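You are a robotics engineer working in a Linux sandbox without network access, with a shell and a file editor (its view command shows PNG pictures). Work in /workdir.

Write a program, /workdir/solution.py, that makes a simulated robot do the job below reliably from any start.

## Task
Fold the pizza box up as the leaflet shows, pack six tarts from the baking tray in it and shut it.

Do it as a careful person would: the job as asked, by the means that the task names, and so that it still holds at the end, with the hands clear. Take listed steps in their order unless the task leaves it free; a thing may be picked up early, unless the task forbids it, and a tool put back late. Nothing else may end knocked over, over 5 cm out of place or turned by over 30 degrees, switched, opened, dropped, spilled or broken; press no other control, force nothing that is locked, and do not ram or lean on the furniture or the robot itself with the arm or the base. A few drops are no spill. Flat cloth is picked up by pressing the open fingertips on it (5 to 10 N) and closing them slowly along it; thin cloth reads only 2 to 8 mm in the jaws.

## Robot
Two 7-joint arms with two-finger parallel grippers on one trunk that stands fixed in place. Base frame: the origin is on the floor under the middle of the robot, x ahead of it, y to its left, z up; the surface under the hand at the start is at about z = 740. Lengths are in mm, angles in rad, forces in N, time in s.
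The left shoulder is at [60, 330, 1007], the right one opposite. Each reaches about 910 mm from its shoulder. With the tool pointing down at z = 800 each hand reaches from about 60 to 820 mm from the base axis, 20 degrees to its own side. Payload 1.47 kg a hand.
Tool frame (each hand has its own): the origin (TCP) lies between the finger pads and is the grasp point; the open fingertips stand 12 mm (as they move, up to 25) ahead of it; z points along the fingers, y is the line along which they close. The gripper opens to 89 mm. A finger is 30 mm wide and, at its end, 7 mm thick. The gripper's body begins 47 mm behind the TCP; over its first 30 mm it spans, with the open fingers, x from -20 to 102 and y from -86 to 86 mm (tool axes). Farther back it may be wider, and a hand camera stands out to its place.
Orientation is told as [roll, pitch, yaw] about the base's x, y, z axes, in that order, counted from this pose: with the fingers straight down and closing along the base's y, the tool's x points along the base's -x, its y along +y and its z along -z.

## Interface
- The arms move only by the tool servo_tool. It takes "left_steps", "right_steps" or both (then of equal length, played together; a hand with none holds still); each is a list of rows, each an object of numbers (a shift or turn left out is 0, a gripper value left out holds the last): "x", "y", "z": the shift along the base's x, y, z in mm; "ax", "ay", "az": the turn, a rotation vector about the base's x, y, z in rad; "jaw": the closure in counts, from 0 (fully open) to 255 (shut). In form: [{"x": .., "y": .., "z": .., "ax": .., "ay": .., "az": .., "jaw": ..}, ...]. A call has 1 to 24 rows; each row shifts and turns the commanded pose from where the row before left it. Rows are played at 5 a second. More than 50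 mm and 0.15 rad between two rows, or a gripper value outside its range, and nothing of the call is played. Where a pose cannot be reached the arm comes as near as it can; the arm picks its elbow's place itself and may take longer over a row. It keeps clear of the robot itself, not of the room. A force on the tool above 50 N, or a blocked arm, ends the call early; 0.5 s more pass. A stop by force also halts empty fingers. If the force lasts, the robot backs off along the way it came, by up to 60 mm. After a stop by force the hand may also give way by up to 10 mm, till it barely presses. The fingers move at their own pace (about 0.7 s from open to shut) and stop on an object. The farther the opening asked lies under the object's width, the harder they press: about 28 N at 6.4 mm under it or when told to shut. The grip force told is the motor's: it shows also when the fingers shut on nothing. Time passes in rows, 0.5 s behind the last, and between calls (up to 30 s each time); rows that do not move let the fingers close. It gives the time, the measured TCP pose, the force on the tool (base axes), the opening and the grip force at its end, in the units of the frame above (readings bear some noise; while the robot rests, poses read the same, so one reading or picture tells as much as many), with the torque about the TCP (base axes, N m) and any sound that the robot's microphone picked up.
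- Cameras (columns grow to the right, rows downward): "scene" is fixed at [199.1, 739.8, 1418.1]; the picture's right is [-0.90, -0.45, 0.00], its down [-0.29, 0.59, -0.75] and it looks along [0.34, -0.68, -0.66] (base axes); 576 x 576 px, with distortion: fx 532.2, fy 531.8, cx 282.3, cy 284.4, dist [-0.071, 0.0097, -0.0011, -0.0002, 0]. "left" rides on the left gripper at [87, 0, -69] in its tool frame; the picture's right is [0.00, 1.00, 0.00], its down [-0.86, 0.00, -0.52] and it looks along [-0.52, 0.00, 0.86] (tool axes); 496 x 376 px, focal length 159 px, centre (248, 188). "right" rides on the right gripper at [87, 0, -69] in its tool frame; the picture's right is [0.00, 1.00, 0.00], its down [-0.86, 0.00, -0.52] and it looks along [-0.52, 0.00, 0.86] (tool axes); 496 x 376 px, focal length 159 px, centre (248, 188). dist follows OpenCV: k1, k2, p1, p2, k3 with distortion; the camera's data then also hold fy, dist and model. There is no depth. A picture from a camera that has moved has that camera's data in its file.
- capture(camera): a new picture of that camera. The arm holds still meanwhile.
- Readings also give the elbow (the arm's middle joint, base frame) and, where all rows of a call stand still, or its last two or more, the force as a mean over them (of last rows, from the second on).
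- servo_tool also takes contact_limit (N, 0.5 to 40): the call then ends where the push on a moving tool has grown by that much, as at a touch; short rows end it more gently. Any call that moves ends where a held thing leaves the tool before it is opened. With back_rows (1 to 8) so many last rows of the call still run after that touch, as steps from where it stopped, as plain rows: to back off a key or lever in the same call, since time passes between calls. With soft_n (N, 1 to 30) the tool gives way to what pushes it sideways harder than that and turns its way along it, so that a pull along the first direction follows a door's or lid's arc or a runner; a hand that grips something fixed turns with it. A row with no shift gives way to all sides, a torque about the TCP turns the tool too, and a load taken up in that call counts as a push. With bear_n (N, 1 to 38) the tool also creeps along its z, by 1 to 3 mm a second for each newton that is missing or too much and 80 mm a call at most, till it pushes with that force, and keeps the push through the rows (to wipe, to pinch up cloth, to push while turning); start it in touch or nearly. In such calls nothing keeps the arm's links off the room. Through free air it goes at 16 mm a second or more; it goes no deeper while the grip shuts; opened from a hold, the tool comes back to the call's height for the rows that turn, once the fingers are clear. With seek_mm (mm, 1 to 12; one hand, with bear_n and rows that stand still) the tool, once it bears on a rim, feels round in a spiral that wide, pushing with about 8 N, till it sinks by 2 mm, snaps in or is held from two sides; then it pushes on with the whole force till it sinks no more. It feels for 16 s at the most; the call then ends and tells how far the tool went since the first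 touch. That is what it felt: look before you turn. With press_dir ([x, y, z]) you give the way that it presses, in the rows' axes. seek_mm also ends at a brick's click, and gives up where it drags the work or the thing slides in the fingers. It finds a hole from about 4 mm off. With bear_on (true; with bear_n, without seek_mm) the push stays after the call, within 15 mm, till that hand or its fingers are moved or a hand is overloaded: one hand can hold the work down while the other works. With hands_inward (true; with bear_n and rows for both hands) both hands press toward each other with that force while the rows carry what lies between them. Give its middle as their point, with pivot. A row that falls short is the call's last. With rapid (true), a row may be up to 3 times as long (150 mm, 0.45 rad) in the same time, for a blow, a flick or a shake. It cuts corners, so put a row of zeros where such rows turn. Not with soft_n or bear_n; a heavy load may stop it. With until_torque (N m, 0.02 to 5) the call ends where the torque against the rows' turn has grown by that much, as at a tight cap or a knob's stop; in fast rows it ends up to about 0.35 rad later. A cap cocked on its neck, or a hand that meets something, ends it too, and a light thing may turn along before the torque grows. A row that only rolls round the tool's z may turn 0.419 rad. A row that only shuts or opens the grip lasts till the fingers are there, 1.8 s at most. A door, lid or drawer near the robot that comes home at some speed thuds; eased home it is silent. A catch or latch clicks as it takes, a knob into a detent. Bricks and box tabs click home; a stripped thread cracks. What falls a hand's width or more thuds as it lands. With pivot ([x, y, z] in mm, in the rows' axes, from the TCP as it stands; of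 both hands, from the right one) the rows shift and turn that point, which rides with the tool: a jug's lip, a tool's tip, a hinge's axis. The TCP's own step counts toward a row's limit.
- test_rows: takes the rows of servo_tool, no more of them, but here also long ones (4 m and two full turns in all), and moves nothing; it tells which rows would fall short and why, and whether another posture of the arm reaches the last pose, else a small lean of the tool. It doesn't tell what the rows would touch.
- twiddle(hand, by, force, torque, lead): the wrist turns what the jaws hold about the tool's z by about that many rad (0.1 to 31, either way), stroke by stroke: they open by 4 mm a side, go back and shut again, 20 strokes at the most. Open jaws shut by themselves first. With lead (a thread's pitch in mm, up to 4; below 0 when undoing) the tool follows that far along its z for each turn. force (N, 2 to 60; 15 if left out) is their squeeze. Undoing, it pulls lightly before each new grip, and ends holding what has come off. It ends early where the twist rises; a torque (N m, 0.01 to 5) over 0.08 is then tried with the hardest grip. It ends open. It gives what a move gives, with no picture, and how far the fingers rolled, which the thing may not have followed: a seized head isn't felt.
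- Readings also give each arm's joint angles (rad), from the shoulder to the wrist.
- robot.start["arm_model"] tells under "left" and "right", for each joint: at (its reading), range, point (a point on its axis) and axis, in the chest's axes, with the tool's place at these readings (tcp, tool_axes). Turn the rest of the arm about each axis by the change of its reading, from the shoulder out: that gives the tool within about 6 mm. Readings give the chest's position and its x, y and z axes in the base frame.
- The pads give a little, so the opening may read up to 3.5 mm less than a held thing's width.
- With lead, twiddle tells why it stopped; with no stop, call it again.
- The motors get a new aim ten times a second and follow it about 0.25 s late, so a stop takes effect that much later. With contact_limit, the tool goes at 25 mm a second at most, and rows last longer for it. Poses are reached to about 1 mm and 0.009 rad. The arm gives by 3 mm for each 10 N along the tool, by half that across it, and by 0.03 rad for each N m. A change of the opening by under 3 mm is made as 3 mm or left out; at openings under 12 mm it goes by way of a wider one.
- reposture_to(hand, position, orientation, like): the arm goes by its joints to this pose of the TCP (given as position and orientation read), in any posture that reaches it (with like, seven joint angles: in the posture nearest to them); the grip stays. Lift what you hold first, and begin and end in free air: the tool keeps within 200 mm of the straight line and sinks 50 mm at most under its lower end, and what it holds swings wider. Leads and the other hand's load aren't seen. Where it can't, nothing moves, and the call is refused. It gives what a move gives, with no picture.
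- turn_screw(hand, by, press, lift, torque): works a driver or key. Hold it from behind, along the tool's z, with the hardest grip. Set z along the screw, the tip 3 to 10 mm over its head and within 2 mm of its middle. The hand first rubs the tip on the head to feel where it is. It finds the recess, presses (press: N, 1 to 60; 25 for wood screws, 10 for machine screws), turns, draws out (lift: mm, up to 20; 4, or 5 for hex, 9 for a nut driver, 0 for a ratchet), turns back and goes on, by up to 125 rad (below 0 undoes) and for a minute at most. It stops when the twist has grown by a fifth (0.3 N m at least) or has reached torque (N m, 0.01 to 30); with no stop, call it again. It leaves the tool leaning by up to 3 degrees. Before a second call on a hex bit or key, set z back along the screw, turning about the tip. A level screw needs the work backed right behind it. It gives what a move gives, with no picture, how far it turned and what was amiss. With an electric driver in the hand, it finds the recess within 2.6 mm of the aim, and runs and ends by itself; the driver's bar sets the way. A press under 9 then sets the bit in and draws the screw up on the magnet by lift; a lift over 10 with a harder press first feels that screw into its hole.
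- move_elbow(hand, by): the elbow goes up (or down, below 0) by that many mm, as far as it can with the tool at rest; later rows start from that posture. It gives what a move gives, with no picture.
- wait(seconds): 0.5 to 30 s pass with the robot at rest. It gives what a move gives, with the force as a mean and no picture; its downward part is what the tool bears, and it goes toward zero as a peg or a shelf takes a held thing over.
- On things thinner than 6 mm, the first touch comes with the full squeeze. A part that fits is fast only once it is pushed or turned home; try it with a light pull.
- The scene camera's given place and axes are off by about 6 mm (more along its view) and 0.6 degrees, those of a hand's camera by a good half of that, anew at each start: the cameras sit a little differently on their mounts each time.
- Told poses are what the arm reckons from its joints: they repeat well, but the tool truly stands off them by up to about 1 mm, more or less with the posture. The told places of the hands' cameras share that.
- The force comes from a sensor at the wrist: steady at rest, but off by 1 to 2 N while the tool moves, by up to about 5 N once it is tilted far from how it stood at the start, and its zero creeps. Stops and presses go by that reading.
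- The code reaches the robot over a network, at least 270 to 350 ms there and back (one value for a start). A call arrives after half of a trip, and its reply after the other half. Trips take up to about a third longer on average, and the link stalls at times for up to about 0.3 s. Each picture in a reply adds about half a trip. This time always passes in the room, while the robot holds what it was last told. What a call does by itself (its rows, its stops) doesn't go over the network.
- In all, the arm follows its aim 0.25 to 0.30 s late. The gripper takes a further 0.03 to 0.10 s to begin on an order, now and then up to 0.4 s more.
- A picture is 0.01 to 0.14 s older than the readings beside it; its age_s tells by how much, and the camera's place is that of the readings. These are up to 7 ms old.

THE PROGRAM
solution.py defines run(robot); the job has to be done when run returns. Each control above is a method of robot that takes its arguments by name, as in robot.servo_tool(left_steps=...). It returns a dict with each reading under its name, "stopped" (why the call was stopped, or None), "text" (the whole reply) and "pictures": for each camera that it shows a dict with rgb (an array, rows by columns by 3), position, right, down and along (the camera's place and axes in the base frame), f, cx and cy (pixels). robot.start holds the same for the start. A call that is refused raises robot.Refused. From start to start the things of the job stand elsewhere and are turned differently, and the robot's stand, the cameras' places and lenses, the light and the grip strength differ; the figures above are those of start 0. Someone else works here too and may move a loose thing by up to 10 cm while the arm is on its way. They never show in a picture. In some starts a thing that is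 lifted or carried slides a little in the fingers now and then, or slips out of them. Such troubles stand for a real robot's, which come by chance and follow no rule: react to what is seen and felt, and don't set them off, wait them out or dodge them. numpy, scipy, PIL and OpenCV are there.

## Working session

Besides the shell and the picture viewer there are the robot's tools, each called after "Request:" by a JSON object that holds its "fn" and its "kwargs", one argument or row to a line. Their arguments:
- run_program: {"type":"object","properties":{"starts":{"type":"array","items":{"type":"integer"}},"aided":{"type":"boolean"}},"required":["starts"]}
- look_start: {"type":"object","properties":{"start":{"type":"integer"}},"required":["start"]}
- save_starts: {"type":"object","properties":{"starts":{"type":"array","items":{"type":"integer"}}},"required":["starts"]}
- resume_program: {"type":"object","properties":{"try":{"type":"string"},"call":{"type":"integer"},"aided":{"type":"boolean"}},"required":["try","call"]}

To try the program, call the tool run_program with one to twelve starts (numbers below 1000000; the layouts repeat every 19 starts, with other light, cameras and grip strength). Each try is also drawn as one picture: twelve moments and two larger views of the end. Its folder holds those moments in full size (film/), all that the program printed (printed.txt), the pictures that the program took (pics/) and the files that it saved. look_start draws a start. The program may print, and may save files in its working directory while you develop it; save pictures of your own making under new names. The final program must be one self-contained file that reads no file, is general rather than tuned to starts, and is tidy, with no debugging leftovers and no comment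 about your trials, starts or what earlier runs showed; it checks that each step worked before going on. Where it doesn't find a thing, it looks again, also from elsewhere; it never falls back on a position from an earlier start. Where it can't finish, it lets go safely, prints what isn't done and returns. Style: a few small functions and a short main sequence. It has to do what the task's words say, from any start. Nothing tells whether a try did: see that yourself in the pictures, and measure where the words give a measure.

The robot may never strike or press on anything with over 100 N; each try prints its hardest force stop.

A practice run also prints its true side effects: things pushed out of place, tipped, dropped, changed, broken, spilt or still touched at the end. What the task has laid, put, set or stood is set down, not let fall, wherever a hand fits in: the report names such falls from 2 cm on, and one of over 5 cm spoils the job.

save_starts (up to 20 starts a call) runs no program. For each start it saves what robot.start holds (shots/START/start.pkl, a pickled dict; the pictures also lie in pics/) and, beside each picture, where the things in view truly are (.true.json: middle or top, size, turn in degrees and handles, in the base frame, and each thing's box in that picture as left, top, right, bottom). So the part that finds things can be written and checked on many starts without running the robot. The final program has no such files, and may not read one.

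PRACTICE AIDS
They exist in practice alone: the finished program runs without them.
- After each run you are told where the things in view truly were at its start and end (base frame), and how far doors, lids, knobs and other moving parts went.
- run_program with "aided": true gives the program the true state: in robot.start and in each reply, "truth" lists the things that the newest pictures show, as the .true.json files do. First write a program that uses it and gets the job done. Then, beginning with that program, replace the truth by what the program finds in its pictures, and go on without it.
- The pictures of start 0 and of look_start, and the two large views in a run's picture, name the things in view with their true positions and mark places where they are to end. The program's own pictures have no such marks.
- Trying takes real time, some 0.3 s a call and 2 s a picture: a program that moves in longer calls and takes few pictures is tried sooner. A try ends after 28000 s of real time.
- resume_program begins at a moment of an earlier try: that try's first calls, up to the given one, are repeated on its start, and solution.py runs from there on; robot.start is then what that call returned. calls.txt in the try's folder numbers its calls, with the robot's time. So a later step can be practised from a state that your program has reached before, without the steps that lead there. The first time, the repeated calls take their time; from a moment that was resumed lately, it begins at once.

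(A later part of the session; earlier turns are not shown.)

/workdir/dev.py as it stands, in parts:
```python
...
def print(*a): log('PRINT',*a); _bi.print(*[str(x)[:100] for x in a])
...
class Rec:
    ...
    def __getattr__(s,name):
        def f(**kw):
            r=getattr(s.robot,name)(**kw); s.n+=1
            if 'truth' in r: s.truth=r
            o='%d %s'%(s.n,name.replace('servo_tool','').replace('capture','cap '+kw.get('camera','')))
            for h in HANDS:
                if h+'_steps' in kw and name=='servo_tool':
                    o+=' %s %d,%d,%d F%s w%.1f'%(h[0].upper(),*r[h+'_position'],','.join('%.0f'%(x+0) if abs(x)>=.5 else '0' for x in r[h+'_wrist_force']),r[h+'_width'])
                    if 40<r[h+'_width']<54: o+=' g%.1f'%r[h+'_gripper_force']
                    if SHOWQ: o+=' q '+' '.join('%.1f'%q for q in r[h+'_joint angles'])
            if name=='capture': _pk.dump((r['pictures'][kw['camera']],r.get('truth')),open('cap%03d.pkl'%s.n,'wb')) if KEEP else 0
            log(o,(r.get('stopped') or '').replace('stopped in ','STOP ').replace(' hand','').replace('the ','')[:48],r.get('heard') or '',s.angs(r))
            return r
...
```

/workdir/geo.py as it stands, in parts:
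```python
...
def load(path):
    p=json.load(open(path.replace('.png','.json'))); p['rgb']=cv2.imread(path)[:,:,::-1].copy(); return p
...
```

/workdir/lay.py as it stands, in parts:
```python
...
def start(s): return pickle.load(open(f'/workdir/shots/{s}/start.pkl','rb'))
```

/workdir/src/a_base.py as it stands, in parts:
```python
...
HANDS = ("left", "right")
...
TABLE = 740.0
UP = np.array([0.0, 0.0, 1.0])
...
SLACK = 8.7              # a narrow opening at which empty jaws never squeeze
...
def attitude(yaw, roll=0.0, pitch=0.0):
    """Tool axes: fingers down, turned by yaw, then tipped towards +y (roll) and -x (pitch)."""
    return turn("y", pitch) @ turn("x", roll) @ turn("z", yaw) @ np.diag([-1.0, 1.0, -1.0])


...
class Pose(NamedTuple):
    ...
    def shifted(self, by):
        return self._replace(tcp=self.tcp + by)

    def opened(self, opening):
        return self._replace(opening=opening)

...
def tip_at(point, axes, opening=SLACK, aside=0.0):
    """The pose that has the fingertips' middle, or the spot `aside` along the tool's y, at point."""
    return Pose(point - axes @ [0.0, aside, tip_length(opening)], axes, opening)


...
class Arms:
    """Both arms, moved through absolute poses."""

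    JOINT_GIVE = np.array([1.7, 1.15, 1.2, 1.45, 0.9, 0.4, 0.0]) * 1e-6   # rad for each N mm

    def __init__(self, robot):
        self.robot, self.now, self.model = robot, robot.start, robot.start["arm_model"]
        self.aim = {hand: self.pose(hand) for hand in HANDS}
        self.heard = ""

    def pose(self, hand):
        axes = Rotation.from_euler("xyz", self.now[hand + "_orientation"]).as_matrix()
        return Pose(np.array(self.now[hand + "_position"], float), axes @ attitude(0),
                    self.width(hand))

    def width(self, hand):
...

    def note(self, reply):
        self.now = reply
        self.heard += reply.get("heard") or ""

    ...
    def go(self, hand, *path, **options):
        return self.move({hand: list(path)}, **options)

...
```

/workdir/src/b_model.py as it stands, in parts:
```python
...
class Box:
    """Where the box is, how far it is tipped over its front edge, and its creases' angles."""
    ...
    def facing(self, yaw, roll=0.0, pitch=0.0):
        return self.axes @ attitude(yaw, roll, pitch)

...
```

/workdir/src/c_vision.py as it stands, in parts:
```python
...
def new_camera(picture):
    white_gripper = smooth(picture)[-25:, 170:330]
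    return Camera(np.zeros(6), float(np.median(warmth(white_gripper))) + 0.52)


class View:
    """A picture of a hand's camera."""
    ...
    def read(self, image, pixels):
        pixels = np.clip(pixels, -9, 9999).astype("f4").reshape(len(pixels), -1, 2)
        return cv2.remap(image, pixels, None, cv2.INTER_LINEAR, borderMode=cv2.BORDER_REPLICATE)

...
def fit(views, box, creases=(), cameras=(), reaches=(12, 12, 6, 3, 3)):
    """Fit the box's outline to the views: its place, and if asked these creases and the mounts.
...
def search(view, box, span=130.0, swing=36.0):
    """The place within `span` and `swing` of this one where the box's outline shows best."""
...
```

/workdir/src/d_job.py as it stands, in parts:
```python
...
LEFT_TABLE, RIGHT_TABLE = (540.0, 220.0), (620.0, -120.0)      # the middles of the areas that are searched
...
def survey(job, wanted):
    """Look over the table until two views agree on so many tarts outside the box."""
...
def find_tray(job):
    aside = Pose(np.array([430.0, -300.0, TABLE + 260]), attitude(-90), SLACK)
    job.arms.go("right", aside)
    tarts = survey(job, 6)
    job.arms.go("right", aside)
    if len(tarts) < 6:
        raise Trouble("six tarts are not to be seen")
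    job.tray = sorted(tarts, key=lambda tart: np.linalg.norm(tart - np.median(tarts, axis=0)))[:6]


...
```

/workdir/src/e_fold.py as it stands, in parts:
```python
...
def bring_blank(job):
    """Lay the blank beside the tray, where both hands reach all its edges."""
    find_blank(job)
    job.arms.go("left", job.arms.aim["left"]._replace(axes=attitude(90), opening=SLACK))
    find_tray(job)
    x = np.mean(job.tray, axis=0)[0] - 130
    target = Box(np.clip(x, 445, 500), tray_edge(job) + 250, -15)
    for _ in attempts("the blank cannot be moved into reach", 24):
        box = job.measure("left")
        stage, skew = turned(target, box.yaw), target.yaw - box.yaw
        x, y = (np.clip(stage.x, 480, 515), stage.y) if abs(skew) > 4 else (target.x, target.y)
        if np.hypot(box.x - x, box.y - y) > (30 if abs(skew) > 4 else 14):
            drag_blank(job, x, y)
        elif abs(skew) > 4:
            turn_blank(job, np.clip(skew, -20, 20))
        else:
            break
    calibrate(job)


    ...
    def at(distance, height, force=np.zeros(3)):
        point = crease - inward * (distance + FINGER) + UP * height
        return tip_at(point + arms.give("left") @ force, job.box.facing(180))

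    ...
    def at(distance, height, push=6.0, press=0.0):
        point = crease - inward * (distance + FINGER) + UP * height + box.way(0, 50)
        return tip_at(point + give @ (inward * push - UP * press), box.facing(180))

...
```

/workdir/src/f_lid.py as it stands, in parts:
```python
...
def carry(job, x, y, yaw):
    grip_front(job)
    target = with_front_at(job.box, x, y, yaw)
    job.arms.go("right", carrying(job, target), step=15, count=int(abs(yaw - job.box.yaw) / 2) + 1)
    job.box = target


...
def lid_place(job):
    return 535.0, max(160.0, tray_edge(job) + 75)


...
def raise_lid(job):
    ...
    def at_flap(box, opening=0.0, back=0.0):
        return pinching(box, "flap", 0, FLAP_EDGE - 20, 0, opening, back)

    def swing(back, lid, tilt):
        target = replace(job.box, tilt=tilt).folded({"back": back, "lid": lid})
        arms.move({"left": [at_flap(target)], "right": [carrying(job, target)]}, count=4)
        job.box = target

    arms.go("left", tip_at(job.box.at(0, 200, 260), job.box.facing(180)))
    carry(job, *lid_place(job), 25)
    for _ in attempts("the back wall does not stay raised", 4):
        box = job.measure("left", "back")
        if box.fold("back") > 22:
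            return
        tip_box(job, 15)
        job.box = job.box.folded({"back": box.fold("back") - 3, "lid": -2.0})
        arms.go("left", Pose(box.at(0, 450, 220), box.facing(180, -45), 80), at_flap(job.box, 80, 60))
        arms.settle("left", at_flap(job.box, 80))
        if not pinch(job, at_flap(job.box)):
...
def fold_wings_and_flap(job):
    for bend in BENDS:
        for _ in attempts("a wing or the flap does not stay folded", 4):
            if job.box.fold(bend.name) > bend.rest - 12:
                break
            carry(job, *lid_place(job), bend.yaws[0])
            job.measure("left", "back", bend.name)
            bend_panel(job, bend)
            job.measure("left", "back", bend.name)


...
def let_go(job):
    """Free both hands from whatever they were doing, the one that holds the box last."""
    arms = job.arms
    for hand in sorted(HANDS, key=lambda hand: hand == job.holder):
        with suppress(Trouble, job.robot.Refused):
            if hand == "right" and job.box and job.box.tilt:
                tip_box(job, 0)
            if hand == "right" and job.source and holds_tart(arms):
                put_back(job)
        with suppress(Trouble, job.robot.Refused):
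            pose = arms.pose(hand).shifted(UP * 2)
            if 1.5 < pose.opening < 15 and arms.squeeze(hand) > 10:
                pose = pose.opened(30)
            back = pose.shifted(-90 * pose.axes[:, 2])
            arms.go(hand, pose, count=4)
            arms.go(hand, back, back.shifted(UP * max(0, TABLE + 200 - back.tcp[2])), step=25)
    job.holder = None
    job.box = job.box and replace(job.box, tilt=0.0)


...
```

```bash
cd /workdir && python3 - <<'E'
import pickle,glob,numpy as np
np.set_printoptions(precision=2,suppress=True,linewidth=200)
for n in sorted(int(p.split('/')[1]) for p in glob.glob('shots/*/start.pkl')):
    s=pickle.load(open(f'shots/{n}/start.pkl','rb'))
    if n>18 or n in(0,4,9):
        print(n,'L',np.round(s['left_position']).astype(int),'y%.1f'%s['left_orientation'][2],' '.join('%.1f'%q for q in s['left_joint angles']),'| R',np.round(s['right_position']).astype(int),'y%.1f'%s['right_orientation'][2],' '.join('%.1f'%q for q in s['right_joint angles']),'|',np.round(s['pictures']['scene']['position']).astype(int))
print(s['arm_model']['left']['range'])
E
```

```text
0 L [ 446  126 1049] y0.0 0.7 -0.1 -0.2 2.0 -0.0 1.3 -2.6 | R [ 428 -295 1000] y0.0 1.2 -0.6 -0.9 2.3 -0.5 1.3 -2.6 | [ 199  740 1418]
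4 L [ 438  149 1067] y0.0 0.7 -0.2 -0.2 2.0 -0.0 1.4 -2.7 | R [ 385 -257 1083] y0.0 1.3 -0.7 -0.7 2.1 -0.5 1.6 -2.4 | [ 213  850 1452]
9 L [ 436  156 1060] y0.0 1.2 -0.3 -0.6 2.0 -0.2 1.4 -2.6 | R [ 389 -251 1054] y0.0 1.3 -0.7 -0.7 2.2 -0.5 1.5 -2.4 | [ 397  731 1572]
23 L [ 383   81 1078] y0.0 0.7 -0.2 -0.1 2.0 -0.0 1.4 -2.5 | R [ 403 -226 1070] y0.0 1.3 -0.6 -0.8 2.1 -0.4 1.5 -2.4 | [ 253  855 1458]
1900 L [448 116 989] y0.0 0.6 -0.1 -0.0 2.1 -0.0 1.2 -2.6 | R [ 509 -344 1024] y0.0 -1.5 -0.4 1.2 2.0 0.4 1.3 2.8 | [ 291  731 1481]
1901 L [487 218 995] y0.0 1.8 -0.6 -1.3 2.0 -0.6 1.3 -2.4 | R [ 417 -201 1077] y0.0 1.4 -0.5 -0.8 2.0 -0.4 1.5 -2.4 | [ 284  900 1466]
1902 L [ 442  138 1009] y0.0 0.7 -0.2 -0.2 2.1 -0.0 1.2 -2.6 | R [ 424 -186 1030] y0.0 1.4 -0.5 -0.9 2.1 -0.4 1.4 -2.4 | [ 158  837 1425]
1903 L [ 441  140 1032] y-0.0 0.7 -0.2 -0.2 2.0 -0.0 1.3 -2.6 | R [ 505 -321  982] y0.0 1.5 -0.5 -1.3 2.1 -0.5 1.2 -2.8 | [ 374  718 1586]
1904 L [ 520   97 1021] y0.0 0.1 0.1 0.4 1.7 -0.1 1.3 -2.6 | R [ 382 -261 1083] y0.0 1.3 -0.8 -0.7 2.2 -0.5 1.6 -2.4 | [-197 -799 2189]
1905 L [ 424  186 1007] y0.0 0.7 -0.3 -0.3 2.2 -0.1 1.2 -2.7 | R [ 579 -258 1000] y0.0 -1.0 0.7 1.5 1.7 -0.7 1.4 -2.5 | [ 259 1199 1634]
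1906 L [ 407  220 1057] y0.0 1.5 -0.7 -0.8 2.1 -0.5 1.5 -2.4 | R [ 384  -79 1065] y0.0 0.8 -0.2 -0.1 2.0 -0.0 1.4 -2.5 | [-147 -269 1397]
1907 L [ 414  207 1048] y0.0 0.7 -0.4 -0.3 2.2 -0.1 1.3 -2.7 | R [ 424 -186 1074] y0.0 1.4 -0.5 -0.8 2.0 -0.4 1.5 -2.4 | [ 174  970 1813]
1908 L [ 452   98 1008] y0.0 0.5 -0.1 0.1 2.0 0.0 1.2 -2.6 | R [ 448 -220  992] y0.0 1.6 -0.6 -1.1 2.2 -0.5 1.3 -2.4 | [ 188  848 1375]
1909 L [ 452   97 1008] y0.0 0.5 -0.1 0.1 2.0 0.0 1.2 -2.6 | R [ 475 -287  974] y-0.0 1.4 -0.5 -1.1 2.2 -0.5 1.2 -2.6 | [ 390  873 1376]
1910 L [ 438  149 1032] y0.0 0.7 -0.2 -0.2 2.1 -0.0 1.3 -2.7 | R [ 530 -259 1005] y0.0 -1.3 0.4 1.7 1.9 -0.4 1.3 -2.6 | [  40  929 1770]
1911 L [502 364 978] y-0.0 1.3 1.2 -1.9 2.0 1.0 1.7 2.3 | R [ 453  -94 1051] y0.0 0.5 -0.1 0.0 1.9 0.0 1.3 -2.6 | [ 220 1132 1175]
1912 L [ 411  212 1078] y0.0 0.6 -0.4 -0.3 2.1 -0.1 1.4 -2.7 | R [ 495 -238  998] y0.0 1.3 -0.2 -1.0 2.1 -0.2 1.2 -2.8 | [ 183  780 1499]
1913 L [ 404  226 1038] y0.0 0.6 -0.4 -0.3 2.2 -0.1 1.3 -2.7 | R [ 433 -165 1006] y0.0 1.4 -0.4 -0.9 2.2 -0.3 1.3 -2.4 | [ 262  808 1545]
1914 L [470 148 975] y0.0 0.4 -0.1 0.0 2.1 0.0 1.1 -2.7 | R [ 541 -246 1001] y0.0 -1.2 0.5 1.6 1.9 -0.5 1.3 -2.6 | [  12 -315 1454]
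1915 L [ 439  147 1065] y0.0 0.7 -0.2 -0.3 2.0 -0.1 1.4 -2.6 | R [ 438 -149 1046] y0.0 1.5 -0.3 -0.9 2.0 -0.3 1.3 -2.5 | [  29 1021 1689]
1916 L [ 442  138 1040] y0.0 0.8 -0.2 -0.3 2.0 -0.1 1.3 -2.6 | R [ 409 -217 1070] y0.0 1.4 -0.6 -0.8 2.1 -0.4 1.5 -2.4 | [ 146 1077 1644]
1917 L [ 442  138 1056] y0.0 0.9 -0.2 -0.4 2.0 -0.1 1.3 -2.6 | R [ 437 -153 1032] y0.0 1.5 -0.4 -0.9 2.1 -0.3 1.3 -2.5 | [ 460  828 1515]
1918 L [ 420  195 1078] y0.0 0.7 -0.3 -0.3 2.0 -0.1 1.4 -2.7 | R [ 438 -151 1027] y0.0 1.5 -0.3 -0.9 2.1 -0.3 1.3 -2.5 | [   5 1096 1710]
[[-3.05433, 3.05433], [-2.02458, 2.05949], [-3.05433, 3.05433], [-0.05236, 3.15905], [-3.05433, 3.05433], [-1.65806, 3.10669], [-3.05433, 3.05433]]
```

```bash
cd /workdir && cat > tmp/q.py <<'E'
import pickle,glob,sys,numpy as np,collections
class Pose(tuple): pass
rows=collections.defaultdict(list)
for d in sorted(glob.glob('runs/08[13]_*')+glob.glob('runs/09[13]_*')):
    for i in range(10):
        try: s=pickle.load(open(f'{d}/step{i}.pkl','rb'))
        except Exception as e: continue
        rows[i].append((d[5:],s['now']['left_joint angles'],s['now']['right_joint angles']))
np.set_printoptions(precision=1,suppress=True,linewidth=200)
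for i,r in rows.items():
    for k in (1,2):
        a=np.array([x[k] for x in r]); print(i,'LR'[k-1],len(r),np.median(a,0),a.min(0),a.max(0))
E
python3 tmp/q.py; ./mk "SHOWQ=True" "STOP=6"
```

```text
0 L 24 [ 0.7 -0.2 -0.2  2.1 -0.1  1.3 -2.7] [ 0.5 -0.6 -1.1  1.9 -0.5  1.1 -2.8] [ 1.4 -0.1  0.1  2.2  0.   1.4 -2.5]
0 R 24 [ 1.4 -0.6 -0.8  2.1 -0.4  1.4 -2.4] [-1.1 -0.8 -1.6  1.7 -0.8  1.2 -2.7] [ 2.   0.6  1.6  2.2 -0.   1.6 -2.3]
1 L 20 [ 0.5  0.  -0.6  2.3 -0.   0.8 -1.9] [-0.5 -0.7 -2.3  2.1 -0.8  0.8 -2.4] [ 2.2  0.3  0.5  2.4  0.3  1.1 -1.4]
1 R 20 [ 0.9  0.4 -0.1  1.8  0.1  0.9 -0.5] [-1.9 -0.5 -0.4  1.2 -0.4  0.9 -0.8] [ 1.2  0.8  2.6  2.   0.3  1.2 -0.1]
2 L 20 [ 0.5 -0.  -0.5  2.3 -0.   0.9 -0.3] [-0.5 -0.3 -2.   2.1 -0.4  0.8 -0.8] [ 1.8  0.2  0.5  2.5  0.2  0.9 -0.1]
2 R 20 [ 0.2  0.9  0.7  2.   0.1 -0.3 -0.9] [-1.9 -0.7  0.4  1.6 -0.7 -0.4 -2.5] [0.6 1.  2.6 2.3 1.9 0.7 0.1]
3 L 20 [ 1.  -0.2 -1.2  2.2  0.4  1.  -2.3] [-0.5 -1.2 -2.2  2.  -0.6  0.7 -2.7] [ 2.1  0.6  0.5  2.3  1.   1.2 -1.6]
3 R 20 [ 0.8  0.4  0.2  1.8 -0.1  1.   1.2] [-1.4 -0.8 -0.3  1.2 -0.4  0.9  0.6] [1.3 0.8 2.  1.9 0.7 1.2 1.4]
4 L 20 [ 0.9 -0.2 -1.   2.2  0.5  1.2 -2.1] [-0.5 -1.1 -1.9  2.  -0.4  1.  -2.4] [ 1.9  0.3  0.5  2.3  0.8  1.4 -1.5]
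4 R 20 [ 0.4  0.2  0.4  2.1 -0.1  0.9  1.1] [-1.3 -0.5 -0.2  1.6 -0.2  0.9  0.5] [1.1 0.5 1.9 2.2 0.6 1.1 1.4]
5 L 20 [ 0.3 -0.5 -0.3  2.3  0.   1.3  0.4] [-0.6 -0.6 -2.2  2.3 -0.4  1.2 -0.3] [1.7 1.  0.4 2.4 0.7 1.6 0.7]
5 R 20 [ 0.6  1.   0.4  1.1 -0.4  1.1  0.5] [-1.9 -1.1 -0.   1.1 -0.7  1.   0.1] [0.8 1.1 2.4 1.1 0.7 1.2 0.7]
6 L 20 [ 0.4 -0.5 -0.4  2.3 -0.2  1.3  0.5] [-0.2 -0.8 -0.9  2.3 -0.6  1.2  0.3] [ 1.1 -0.5  0.2  2.4  0.1  1.4  0.9]
6 R 20 [ 0.6  1.   0.4  1.1 -0.4  1.1  0.6] [-1.9 -1.1 -0.   1.1 -0.7  1.   0.1] [0.8 1.1 2.4 1.1 0.7 1.2 0.7]
7 L 20 [ 0.4 -0.5 -0.4  2.3 -0.2  1.3  0.5] [-0.2 -0.8 -0.9  2.3 -0.6  1.2  0.3] [ 1.1 -0.5  0.2  2.4  0.1  1.4  0.9]
7 R 20 [ 0.2  0.3  0.5  2.  -0.2  0.8  0.9] [-1.4 -0.6 -0.1  1.7 -0.4  0.8  0.3] [0.9 0.5 2.  2.2 0.7 1.  1. ]
8 L 20 [ 0.6 -0.4 -0.9  2.1  0.1  1.6 -0.4] [-0.4 -1.2 -1.4  1.7 -0.5  1.4 -0.9] [ 1.1  0.2 -0.3  2.2  0.5  1.8  0.4]
8 R 20 [ 0.8 -0.  -0.   1.9  0.   1.2  0.8] [-0.8 -0.2 -1.   1.6 -0.5  1.2  0.6] [1.8 0.5 1.8 2.1 0.1 1.3 1.2]
9 L 20 [ 0.7 -0.4 -0.6  2.3 -0.1  1.4  0.2] [-0.4 -1.1 -2.2  1.7 -0.6  1.2 -0.9] [2.4 0.7 0.2 2.4 0.5 1.8 0.9]
9 R 20 [ 0.6 -0.1 -0.   2.3  0.4  1.   0.2] [-1.3 -0.3 -1.1  1.6 -0.7  0.6 -0.5] [1.3 1.1 1.7 2.5 1.2 1.3 0.9]
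```

Request:
{"fn": "run_program", "kwargs": {
  "starts": [1900,1904],
  "aided": true
}}

```text
start 1900: the program ran to its end; ended at 39 s after 24 calls; force stops 0; side effects: none; picture: runs/097_start1900/film.png
truly, at the start (base frame, mm): pizza box middle [590.0, 130.0, 741.0], turned 0.0 degrees; tart middle [659.0, -206.0, 754.0], turned 14.0 degrees; pizza box inside top [590.0, 132.0, 743.0], turned 0.0 degrees; tart middle [661.0, -123.0, 754.0], turned -43.0 degrees; tart middle [493.0, -119.0, 754.0], turned 89.0 degrees; tart middle [577.0, -121.0, 754.0], turned -157.0 degrees; tart middle [491.0, -202.0, 754.0], turned 146.0 degrees; tart middle [575.0, -204.0, 754.0], turned -100.0 degrees; pizza box left side middle [471.0, 130.0, 741.0], turned to 0.0 degrees (shut 90.0, open 0.0); pizza box left front ear middle [472.0, 3.0, 741.0], turned to -0.0 degrees (shut 90.0, open 0.0); pizza box left back ear middle [471.0, 254.0, 741.0], turned to 0.0 degrees (shut 90.0, open 0.0); rinse arm middle [655.0, -360.0, 762.0], turned 0.0 degrees; pizza box front wall middle [591.0, 6.0, 741.0], turned to -0.0 degrees (shut 90.0, open 0.0); wash nozzle middle [545.0, -515.0, 764.0], turned -90.0 degrees; wash arm middle [655.0, -435.0, 764.0], turned 0.0 degrees; pizza box wall top middle [591.0, -20.0, 741.0], turned to 0.0 degrees (shut 90.0, open 0.0)
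truly, at the end (base frame, mm): pizza box middle [590.0, 130.0, 741.0], turned 0.0 degrees; tart middle [659.0, -206.0, 754.0], turned 14.0 degrees; pizza box inside top [590.0, 132.0, 743.0], turned 0.0 degrees; tart middle [661.0, -123.0, 754.0], turned -43.0 degrees; tart middle [493.0, -119.0, 754.0], turned 89.0 degrees; tart middle [577.0, -121.0, 754.0], turned -157.0 degrees; tart middle [491.0, -202.0, 754.0], turned 146.0 degrees; tart middle [575.0, -204.0, 754.0], turned -100.0 degrees; rinse arm middle [655.0, -360.0, 762.0], turned 0.0 degrees; wash nozzle middle [545.0, -515.0, 764.0], turned -90.0 degrees; baking tray middle [576.0, -162.0, 744.0], turned 89.0 degrees; wash arm middle [655.0, -435.0, 764.0], turned 0.0 degrees; wash nozzle middle [545.0, -565.0, 764.0], turned -90.0 degrees
truly, parts that move: pizza box left side turns from 90 (shut) to 0 (open) degrees: 0 at the start, 0 to 0 on the way, 0 at the end; pizza box left front ear turns from 90 (shut) to 0 (open) degrees: -0 at the start, -0 to -0 on the way, -0 at the end; pizza box left back ear turns from 90 (shut) to 0 (open) degrees: 0 at the start, 0 to 0 on the way, 0 at the end; pizza box front wall turns from 90 (shut) to 0 (open) degrees: -0 at the start, -0 to -0 on the way, -0 at the end; pizza box wall top turns from 90 (shut) to 0 (open) degrees: 0 at the start, 0 to 0 on the way, 0 at the end; pizza box back wall turns from 90 (shut) to 0 (open) degrees: -0 at the start, -0 to -0 on the way, -0 at the end
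Letting go: the right hand does not reach its place
Letting go: the right hand does not reach its place
Letting go: the right hand does not reach its place

start 1904: the program ran to its end; ended at 691 s after 275 calls; force stops 0; side effects: none; picture: runs/097_start1904/film.png
truly, at the start (base frame, mm): pizza box middle [428.0, 122.0, 741.0], turned 25.0 degrees; tart middle [534.0, -142.0, 754.0], turned 80.0 degrees; pizza box inside top [428.0, 123.0, 743.0], turned 25.0 degrees; tart middle [601.0, -238.0, 754.0], turned -109.0 degrees; tart middle [699.0, -172.0, 754.0], turned -52.0 degrees; tart middle [616.0, -157.0, 754.0], turned -166.0 degrees; tart middle [684.0, -253.0, 754.0], turned 5.0 degrees; tart middle [519.0, -223.0, 754.0], turned 137.0 degrees; pizza box right side middle [536.0, 172.0, 741.0], turned to 0.0 degrees (shut 90.0, open 0.0); pizza box right front ear middle [590.0, 57.0, 741.0], turned to -0.0 degrees (shut 90.0, open 0.0); pizza box front wall middle [481.0, 9.0, 741.0], turned to -0.0 degrees (shut 90.0, open 0.0); pizza box wall top middle [492.0, -14.0, 741.0], turned to 0.0 degrees (shut 90.0, open 0.0); pizza box inner wall middle [502.0, -37.0, 741.0], turned to 0.0 degrees (shut 90.0, open 0.0); pizza box right back ear middle [484.0, 284.0, 741.0], turned to 0.0 degrees (shut 90.0, open 0.0); pizza box back wall middle [376.0, 234.0, 741.0], turned to -0.0 degrees (shut 90.0, open 0.0); pizza box left side middle [320.0, 71.0, 741.0], turned to 0.0 degrees (shut 90.0, open 0.0)
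truly, at the end (base frame, mm): pizza box middle [551.0, 257.0, 741.0], turned -10.0 degrees; tart middle [534.0, -142.0, 754.0], turned 80.0 degrees; pizza box inside top [551.0, 258.0, 743.0], turned -10.0 degrees; tart middle [601.0, -238.0, 754.0], turned -109.0 degrees; tart middle [699.0, -172.0, 754.0], turned -52.0 degrees; tart middle [616.0, -157.0, 754.0], turned -166.0 degrees; tart middle [684.0, -253.0, 754.0], turned 5.0 degrees; tart middle [519.0, -223.0, 754.0], turned 137.0 degrees; pizza box wall top middle [534.0, 160.0, 786.0], turned to 91.8 degrees (shut 90.0, open 0.0); pizza box left lid wing middle [481.0, 495.0, 821.0], turned to 0.0 degrees (shut 90.0, open 0.0); pizza box inner wall middle [535.0, 163.0, 764.0], turned to 87.3 degrees (shut 90.0, open 0.0); pizza box front wall middle [533.0, 156.0, 764.0], turned to 89.4 degrees (shut 90.0, open 0.0); pizza box lid flap middle [604.0, 567.0, 883.0], turned to -0.7 degrees (shut 90.0, open 0.0); pizza box lid middle [588.0, 473.0, 820.0], turned to 2.0 degrees (shut 90.0, open 0.0); pizza box right side middle [646.0, 240.0, 764.0], turned to 90.3 degrees (shut 90.0, open 0.0); pizza box left side middle [456.0, 273.0, 764.0], turned to 90.2 degrees (shut 90.0, open 0.0)
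truly, parts that move: pizza box right side turns from 90 (shut) to 0 (open) degrees: 0 at the start, -0.1 to 159 on the way, 90.3 at the end; pizza box right front ear turns from 90 (shut) to 0 (open) degrees: -0 at the start, -73.1 to 152.8 on the way, 89.6 at the end; pizza box front wall turns from 90 (shut) to 0 (open) degrees: -0 at the start, -0 to 90.7 on the way, 89.4 at the end; pizza box wall top turns from 90 (shut) to 0 (open) degrees: 0 at the start, 0 to 98.5 on the way, 91.8 at the end; pizza box inner wall turns from 90 (shut) to 0 (open) degrees: 0 at the start, 0 to 98.9 on the way, 87.3 at the end; pizza box right back ear turns from 90 (shut) to 0 (open) degrees: 0 at the start, -73.1 to 154.4 on the way, 90 at the end; pizza box back wall turns from 90 (shut) to 0 (open) degrees: -0 at the start, -2.5 to 0.2 on the way, -2.5 at the end; pizza box left side turns from 90 (shut) to 0 (open) degrees: 0 at the start, 0 to 152.8 on the way, 90.2 at the end
Letting go: the left hand does not reach its place
Letting go: the left hand does not reach its place
Letting go: the left hand does not reach its place
```

```bash
cd /workdir && head -8 runs/096_start1900/log.txt | cut -c1-130; ./sm 096; awk '/=== STEP 4/,0' runs/096_start1904/log.txt | grep -E " L |PRINT|STEP" | sed -E 's/ R [-0-9]+,.* q( [-0-9.]+){7}//' | cut -c1-130 | head -60
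```

```text
head: cannot open 'runs/096_start1900/log.txt' for reading: No such file or directory
ls: cannot access '/workdir/runs/096_*': No such file or directory
awk: fatal: cannot open file `runs/096_start1904/log.txt' for reading: No such file or directory
```

```bash
cd /workdir && head -6 runs/097_start1900/log.txt | cut -c1-130; ./sm 097 | cut -c1-100; awk '/=== STEP 5/,0' runs/097_start1904/log.txt | grep -E " L |PRINT|STEP" | sed -E 's/ R [-0-9]+,.* q( [-0-9.]+){7}//' | cut -c1-120 | head -26; grep -B1 "=== STEP" runs/097_start1904/log.txt | grep -o "q [-0-9. ]*"
```

```text
=== STEP 0 bring the blank into reach call 0
1 cap left    T(659,-206,754) T(661,-123,754) T(493,-119,754) T(577,-121,754) T(491,-202,754) T(575,-204,754) box=590,130,741,y0,t
   CAL 589.9,124.9,y0.4  q0.90 [array([ 0.2, -2.2,  4.2, -0.5,  0.3,  0.2])]
2  L 448,115,988 F0,0,0 w9.2 q 0.5 -0.1 0.0 2.1 0.0 1.2 -1.1    
3  R 457,-315,1008 F0,0,0 w9.2 q -2.4 -1.9 0.5 2.0 1.5 2.7 3.1    
PRINT Letting go: the right hand does not reach its place
## /workdir/runs/097_start1900 0@0 
PRINT Letting go: the right hand does not reach its place
PRINT Letting go: the right hand does not reach its place
PRINT Letting go: the right hand does not reach its place
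=== FAIL Traceback (most recent call last):
## /workdir/runs/097_start1904 0@0 1@67 2@112 3@157 4@194 5@224 
PRINT Letting go: the left hand does not reach its place
PRINT Letting go: the left hand does not reach its place
PRINT Letting go: the left hand does not reach its place
=== FAIL Traceback (most recent call last):
=== STEP 5 fold the wings and the flap call 224
226  L 343,289,1009 F0,0,-1 w8.0 q -0.6 -0.8 0.6 2.5 0.4 1.4 0.5    box=464,228,742,y46,t0
228  L 398,537,939 F-2,-1,-2 w70.5 q -0.9 0.9 0.1 1.2 0.4 2.4 -0.5    
229  L 382,506,843 F-2,-2,-1 w70.5 q -0.8 0.9 0.1 1.4 0.3 2.1 -0.7    
230  L 382,507,842 F-3,-1,0 w3.2 q -0.8 0.9 0.1 1.4 0.3 2.1 -0.7    
231  L 413,472,871 F0,2,2 w3.2 q -1.5 -0.6 1.0 2.9 -1.0 -0.3 -0.7    LID=6 RW=132 box=484,243,741,y31,t0
232  L 412,475,864 F0,1,1 w3.2 q -2.1 -1.7 1.4 2.9 -0.8 -1.5 -0.2    RW=144 box=486,245,742,y30,t0
234  L 420,476,883 F-1,0,0 w2.8 q -2.5 -1.2 1.5 1.8 -2.2 -1.5 1.0    LID=4 RW=86 box=476,238,742,y36,t0
235  L 420,476,882 F0,0,-0 w30.0 q -2.5 -1.2 1.5 1.8 -2.2 -1.5 1.0    box=477,239,742,y36,t0
236  L 441,459,979 F-1,0,-1 w30.0 q -2.5 -1.0 1.5 1.6 -2.4 -1.6 1.2    box=476,239,742,y36,t0
237  L 368,320,1009 F0,0,-1 w8.0 q -1.9 -1.0 1.1 2.1 -2.3 -1.6 2.8    
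240  L 535,391,1008 F-1,0,-0 w8.0 q -2.7 -0.9 1.8 1.2 -2.3 -1.7 2.3    
242  L 468,500,972 F0,-0,-0 w70.0 q -3.1 -0.7 1.9 2.0 -1.7 -1.7 1.6    box=548,257,742,y-10,t0
PRINT Letting go: the left hand does not reach its place
243  L 468,499,974 F0,-1,0 w70.0 q -3.1 -0.7 1.9 2.0 -1.7 -1.7 1.7    
244  L 461,503,982 F0,-1,0 w70.0 q -3.1 -0.7 1.9 2.0 -1.8 -1.7 1.7    box=548,257,741,y-10,t0
253  L 535,392,1009 F0,0,0 w8.5 q -2.7 -0.9 1.8 1.2 -2.3 -1.6 2.3    
255  L 467,500,972 F0,0,-1 w70.5 q -3.1 -0.7 1.9 2.0 -1.7 -1.7 1.7    
PRINT Letting go: the left hand does not reach its place
256  L 467,501,974 F0,-1,-0 w70.5 q -3.1 -0.7 1.9 2.0 -1.7 -1.7 1.7    
257  L 461,504,981 F0,-0,-1 w70.5 q -3.1 -0.7 1.9 2.0 -1.8 -1.7 1.7    box=550,257,742,y-10,t0
266  L 534,391,1010 F-1,0,-1 w9.2 q -2.7 -0.9 1.7 1.2 -2.2 -1.7 2.3    box=551,257,742,y-10,t0
268  L 468,501,972 F0,-1,-0 w70.5 q -3.1 -0.7 1.9 2.0 -1.7 -1.6 1.6    box=551,257,741,y-10,t0
PRINT Letting go: the left hand does not reach its place
269  L 468,501,974 F0,-1,0 w70.5 q -3.1 -0.7 1.9 2.0 -1.7 -1.7 1.6    box=551,257,742,y-10,t0
270  L 460,504,981 F0,-1,-1 w70.5 q -3.1 -0.7 1.9 2.0 -1.8 -1.7 1.7    
q -0.5 0.2 0.5 2.2 0.8 1.1 -2.2    
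```

```bash
cd /workdir && python3 - <<'E'
def sub(f,*pairs):
    s=open('src/'+f).read()
    for a,b in pairs:
        assert s.count(a)==1,(f,a,s.count(a))
        s=s.replace(a,b)
    open('src/'+f,'w').write(s)
sub('a_base.py',
('''   # rad for each N mm

''','''   # rad for each N mm
    HOME = {"left": ([440, 300, TABLE + 300], 135, [0.7, -0.4, -0.55, 2.2, -0.2, 1.35, -0.5]),
            "right": ([430, -300, TABLE + 280], -135, [1.2, -0.6, -0.9, 2.2, -0.5, 1.35, -0.25])}

'''),
('''    def note(self, reply):
''','''    def go_home(self, hand):
        """Raise the elbow and centre the wrist, so that all the work lies within the joints' ranges."""
        position, yaw, joints = self.HOME[hand]
        self.note(self.robot.reposture_to(hand=hand, position=position, like=joints,
                                          orientation=[0, 0, float(np.radians(yaw))]))
        self.aim[hand] = self.pose(hand)

    def note(self, reply):
'''))
sub('d_job.py',
('''    aside = Pose(np.array([430.0, -300.0, TABLE + 260]), attitude(-90), SLACK)
    job.arms.go("right", aside)
    tarts = survey(job, 6)
    job.arms.go("right", aside)
''','''    aside = job.arms.aim["right"].opened(SLACK)
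    tarts = survey(job, 6)
    job.arms.go("right", aside)
'''))
sub('e_fold.py',
('''    job.arms.go("left", job.arms.aim["left"]._replace(axes=attitude(90), opening=SLACK))
''','''    for hand in HANDS:
        job.arms.go_home(hand)
'''))
sub('f_lid.py',
('''    arms.go("left", tip_at(job.box.at(0, 200, 260), job.box.facing(180)))
    carry(''','''    arms.go("left", tip_at(job.box.at(0, 200, 260), job.box.facing(180)))
    arms.go_home("left")
    carry('''),
('''            carry(job, *lid_place(job), bend.yaws[0])
''','''            job.arms.go_home("left")
            carry(job, *lid_place(job), bend.yaws[0])
'''),
('''            arms.go(hand, back, back.shifted(UP * max(0, TABLE + 200 - back.tcp[2])), step=25)
    job.holder = None
''','''            arms.go(hand, back, back.shifted(UP * max(0, TABLE + 250 - back.tcp[2])), step=25)
    for hand in HANDS:
        with suppress(job.robot.Refused):
            arms.go_home(hand)
    job.holder = None
'''))
s=open('dev.py').read()
s=s.replace("if h+'_steps' in kw and name=='servo_tool':","if h+'_steps' in kw and name=='servo_tool' or kw.get('hand')==h:")
open('dev.py','w').write(s)
E
```

```text
(no output)
```

Request:
{"fn": "save_starts", "kwargs": {
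  "starts": [3000,3001,3002,3003,3004,3005,3006,3007,3008,3009,3010,3011,3012,3013,3014,3015,3016,3017,3018,3019]
}}

```text
shots/3000: start.pkl, pics/000_scene.true.json, pics/000_right.true.json, pics/000_left.true.json
shots/3001: start.pkl, pics/000_scene.true.json, pics/000_right.true.json, pics/000_left.true.json
shots/3002: start.pkl, pics/000_scene.true.json, pics/000_right.true.json, pics/000_left.true.json
shots/3003: start.pkl, pics/000_scene.true.json, pics/000_right.true.json, pics/000_left.true.json
shots/3004: start.pkl, pics/000_scene.true.json, pics/000_right.true.json, pics/000_left.true.json
shots/3005: start.pkl, pics/000_scene.true.json, pics/000_right.true.json, pics/000_left.true.json
shots/3006: start.pkl, pics/000_scene.true.json, pics/000_right.true.json, pics/000_left.true.json
shots/3007: start.pkl, pics/000_scene.true.json, pics/000_right.true.json, pics/000_left.true.json
shots/3008: start.pkl, pics/000_scene.true.json, pics/000_right.true.json, pics/000_left.true.json
shots/3009: start.pkl, pics/000_scene.true.json, pics/000_right.true.json, pics/000_left.true.json
shots/3010: start.pkl, pics/000_scene.true.json, pics/000_right.true.json, pics/000_left.true.json
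shots/3011: start.pkl, pics/000_scene.true.json, pics/000_right.true.json, pics/000_left.true.json
shots/3012: start.pkl, pics/000_scene.true.json, pics/000_right.true.json, pics/000_left.true.json
shots/3013: start.pkl, pics/000_scene.true.json, pics/000_right.true.json, pics/000_left.true.json
shots/3014: start.pkl, pics/000_scene.true.json, pics/000_right.true.json, pics/000_left.true.json
shots/3015: start.pkl, pics/000_scene.true.json, pics/000_right.true.json, pics/000_left.true.json
shots/3016: start.pkl, pics/000_scene.true.json, pics/000_right.true.json, pics/000_left.true.json
shots/3017: start.pkl, pics/000_scene.true.json, pics/000_right.true.json, pics/000_left.true.json
shots/3018: start.pkl, pics/000_scene.true.json, pics/000_right.true.json, pics/000_left.true.json
shots/3019: start.pkl, pics/000_scene.true.json, pics/000_right.true.json, pics/000_left.true.json
```

Request:
{"fn": "save_starts", "kwargs": {
  "starts": [50020,50021,50022,50023,50024,50025,50026,50027,50028,50029,50030,50031,50032,50033,50034,50035,50036,50037,50038,50039]
}}

```text
shots/50020: start.pkl, pics/000_scene.true.json, pics/000_right.true.json, pics/000_left.true.json
shots/50021: start.pkl, pics/000_scene.true.json, pics/000_right.true.json, pics/000_left.true.json
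shots/50022: start.pkl, pics/000_scene.true.json, pics/000_right.true.json, pics/000_left.true.json
shots/50023: start.pkl, pics/000_scene.true.json, pics/000_right.true.json, pics/000_left.true.json
shots/50024: start.pkl, pics/000_scene.true.json, pics/000_right.true.json, pics/000_left.true.json
shots/50025: start.pkl, pics/000_scene.true.json, pics/000_right.true.json, pics/000_left.true.json
shots/50026: start.pkl, pics/000_scene.true.json, pics/000_right.true.json, pics/000_left.true.json
shots/50027: start.pkl, pics/000_scene.true.json, pics/000_right.true.json, pics/000_left.true.json
shots/50028: start.pkl, pics/000_scene.true.json, pics/000_right.true.json, pics/000_left.true.json
shots/50029: start.pkl, pics/000_scene.true.json, pics/000_right.true.json, pics/000_left.true.json
shots/50030: start.pkl, pics/000_scene.true.json, pics/000_right.true.json, pics/000_left.true.json
shots/50031: start.pkl, pics/000_scene.true.json, pics/000_right.true.json, pics/000_left.true.json
shots/50032: start.pkl, pics/000_scene.true.json, pics/000_right.true.json, pics/000_left.true.json
shots/50033: start.pkl, pics/000_scene.true.json, pics/000_right.true.json, pics/000_left.true.json
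shots/50034: start.pkl, pics/000_scene.true.json, pics/000_right.true.json, pics/000_left.true.json
shots/50035: start.pkl, pics/000_scene.true.json, pics/000_right.true.json, pics/000_left.true.json
shots/50036: start.pkl, pics/000_scene.true.json, pics/000_right.true.json, pics/000_left.true.json
shots/50037: start.pkl, pics/000_scene.true.json, pics/000_right.true.json, pics/000_left.true.json
shots/50038: start.pkl, pics/000_scene.true.json, pics/000_right.true.json, pics/000_left.true.json
shots/50039: start.pkl, pics/000_scene.true.json, pics/000_right.true.json, pics/000_left.true.json
```

Request:
{"fn": "save_starts", "kwargs": {
  "starts": [700040,700041,700042,700043,700044,700045,700046,700047,700048,700049,700050,700051,700052,700053,700054,700055,700056,700057,700058,700059]
}}

```text
shots/700040: start.pkl, pics/000_scene.true.json, pics/000_right.true.json, pics/000_left.true.json
shots/700041: start.pkl, pics/000_scene.true.json, pics/000_right.true.json, pics/000_left.true.json
shots/700042: start.pkl, pics/000_scene.true.json, pics/000_right.true.json, pics/000_left.true.json
shots/700043: start.pkl, pics/000_scene.true.json, pics/000_right.true.json, pics/000_left.true.json
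shots/700044: start.pkl, pics/000_scene.true.json, pics/000_right.true.json, pics/000_left.true.json
shots/700045: start.pkl, pics/000_scene.true.json, pics/000_right.true.json, pics/000_left.true.json
shots/700046: start.pkl, pics/000_scene.true.json, pics/000_right.true.json, pics/000_left.true.json
shots/700047: start.pkl, pics/000_scene.true.json, pics/000_right.true.json, pics/000_left.true.json
shots/700048: start.pkl, pics/000_scene.true.json, pics/000_right.true.json, pics/000_left.true.json
shots/700049: start.pkl, pics/000_scene.true.json, pics/000_right.true.json, pics/000_left.true.json
shots/700050: start.pkl, pics/000_scene.true.json, pics/000_right.true.json, pics/000_left.true.json
shots/700051: start.pkl, pics/000_scene.true.json, pics/000_right.true.json, pics/000_left.true.json
shots/700052: start.pkl, pics/000_scene.true.json, pics/000_right.true.json, pics/000_left.true.json
shots/700053: start.pkl, pics/000_scene.true.json, pics/000_right.true.json, pics/000_left.true.json
shots/700054: start.pkl, pics/000_scene.true.json, pics/000_right.true.json, pics/000_left.true.json
shots/700055: start.pkl, pics/000_scene.true.json, pics/000_right.true.json, pics/000_left.true.json
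shots/700056: start.pkl, pics/000_scene.true.json, pics/000_right.true.json, pics/000_left.true.json
shots/700057: start.pkl, pics/000_scene.true.json, pics/000_right.true.json, pics/000_left.true.json
shots/700058: start.pkl, pics/000_scene.true.json, pics/000_right.true.json, pics/000_left.true.json
shots/700059: start.pkl, pics/000_scene.true.json, pics/000_right.true.json, pics/000_left.true.json
```

```bash
cd /workdir && python3 - <<'E'
import pickle,glob,numpy as np
P=[]
for n in sorted(int(p.split('/')[1]) for p in glob.glob('shots/*/start.pkl')):
    s=pickle.load(open(f'shots/{n}/start.pkl','rb'))
    P.append(np.r_[s['left_position'],s['right_position'],s['left_orientation'],s['right_orientation'],s['left_width'],s['chest position']])
    if n<1900: continue
    for h in('left','right'):
        q=np.array(s[h+'_joint angles'])
        if q[6]>-2.2 or abs(q[1]+.4)>.55 or q[2]>.2 or abs(q[4])>.8 or q[2]<-1.5:
            print(n,'l%d'%(n%19),h[0],np.round(s[h+'_position']).astype(int),' '.join('%.1f'%x for x in q),np.round(s[h+'_elbow']).astype(int))
np.set_printoptions(precision=2,suppress=True,linewidth=200)
print(len(P)); print(np.min(P,0)); print(np.max(P,0))
E
```

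```text
1900 l0 r [ 509 -344 1024] -1.5 -0.4 1.2 2.0 0.4 1.3 2.8 [ 101 -217 1279]
1904 l4 l [ 520   97 1021] 0.1 0.1 0.4 1.7 -0.1 1.3 -2.6 [ 146  301 1291]
1905 l5 r [ 579 -258 1000] -1.0 0.7 1.5 1.7 -0.7 1.4 -2.5 [ 202 -458 1235]
1910 l10 r [ 530 -259 1005] -1.3 0.4 1.7 1.9 -0.4 1.3 -2.6 [ 140 -432 1275]
1911 l11 l [502 364 978] 1.3 1.2 -1.9 2.0 1.0 1.7 2.3 [ 184   96 1142]
1914 l14 r [ 541 -246 1001] -1.2 0.5 1.6 1.9 -0.5 1.3 -2.6 [ 162 -440 1264]
3000 l17 r [ 563 -310  985] 1.9 -0.7 -1.5 1.8 -0.7 1.4 -2.6 [ 176 -489 1230]
3002 l0 l [592 225 986] -0.4 0.3 0.7 1.7 -0.2 1.2 -2.8 [ 186  349 1276]
3005 l3 r [ 586 -317  980] 2.0 -0.8 -1.6 1.7 -0.8 1.4 -2.6 [ 197 -492 1216]
3006 l4 l [603 196 980] -0.5 0.4 0.8 1.6 -0.3 1.3 -2.7 [ 210  359 1262]
3010 l8 l [514 105 992] 0.1 0.1 0.4 1.8 -0.0 1.2 -2.6 [ 140  303 1292]
3013 l11 r [ 395 -549 1057] -0.9 -0.3 0.3 2.1 0.1 1.4 2.5 [  51 -296 1303]
3015 l13 r [ 457 -660 1071] -0.5 0.1 -0.2 1.6 0.0 1.4 2.4 [ 133 -383 1291]
3017 l15 r [ 571 -260  995] -1.1 0.6 1.5 1.8 -0.7 1.4 -2.5 [ 194 -458 1240]
3018 l16 l [ 498   98 1009] 0.1 0.1 0.4 1.8 -0.0 1.2 -2.6 [ 126  303 1296]
50020 l12 r [ 542 -293  980] 1.8 -0.6 -1.5 1.9 -0.6 1.3 -2.6 [ 151 -463 1258]
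50027 l0 r [ 557 -272  994] 2.0 -0.6 -1.5 1.8 -0.6 1.4 -2.6 [ 177 -467 1244]
50031 l4 r [ 580 -327  980] 2.0 -0.8 -1.6 1.8 -0.8 1.5 -2.6 [ 191 -500 1213]
50032 l5 r [ 529 -212  980] -1.1 0.5 1.6 1.9 -0.5 1.3 -2.5 [ 166 -432 1266]
700043 l7 r [ 602 -217  975] -0.5 0.4 0.9 1.7 -0.3 1.2 -2.7 [ 205 -366 1265]
700044 l8 r [ 567 -344  975] 1.9 -0.8 -1.5 1.8 -0.8 1.4 -2.6 [ 171 -504 1222]
700051 l15 r [ 584 -229  980] -0.9 0.7 1.5 1.7 -0.7 1.4 -2.5 [ 221 -454 1224]
700057 l2 r [ 537 -251  989] -1.2 0.4 1.6 1.9 -0.4 1.3 -2.6 [ 149 -424 1275]
99
[ 363.3   81.1  972.9  370.2 -660.   971.4   -0.    -0.    -0.    -0.    -0.    -0.    88.7   -0.3   -0.3 1006.8]
[ 603.1   364.4  1081.4   602.5   -78.7  1082.8     0.01    0.      0.      0.      0.      0.     89.      0.3     0.2  1007.3 ]
```

```bash
cd /workdir && cat src/*.py > tmp/sol.py && cat > tmp/fb.py <<'E'
import sys; sys.path.insert(0,'tmp')
from sol import *
import pickle,glob,json
from multiprocessing import Pool
def one(n):
    s=pickle.load(open(f'shots/{n}/start.pkl','rb'))
    cam=new_camera(s['pictures']['left']); v=View(s['pictures']['left'],cam)
    box,share=fit([v],search(v,Box(*LEFT_TABLE,0),240,72),cameras=[cam])
    T=None
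    for c in('left','right','scene'):
        j=json.load(open(f'shots/{n}/pics/000_{c}.true.json'))
        j=j if isinstance(j,list) else j.get('things',j.get('truth'))
        for t in j:
            if t['name']=='pizza box': T=t
    c=T.get('centre',T.get('middle'))
    return n,share,box.x-c[0],box.y-c[1],box.yaw-T['yaw'],np.abs(cam.mount[:3]).max(),np.abs(cam.mount[3:]).max(),cam.card,new_camera(s['pictures']['right']).card
if __name__=='__main__':
    R=np.array(Pool(4).map(one,sorted(int(p.split('/')[1]) for p in glob.glob('shots/*/start.pkl'))))
    np.set_printoptions(precision=2,suppress=True,linewidth=200)
    print(np.percentile(R,[0,5,50,95,100],axis=0)[:,1:])
    for r in R:
        if r[1]<.7 or np.hypot(r[2],r[3])>14: print(r)
E
OMP_NUM_THREADS=1 python3 tmp/fb.py; ./mk "SHOWQ=True"
```

```text
[[ 0.79 -7.95 -6.52 -0.89  0.11  0.03  0.38  0.36]
 [ 0.82 -4.78 -4.73 -0.52  0.25  0.07  0.43  0.45]
 [ 0.91  0.18 -1.39  0.01  1.6   0.26  0.54  0.57]
 [ 0.99  5.53  2.67  0.5   5.16  0.47  0.64  0.68]
 [ 1.    6.64  3.98  0.63  7.18  0.56  0.78  0.82]]
```

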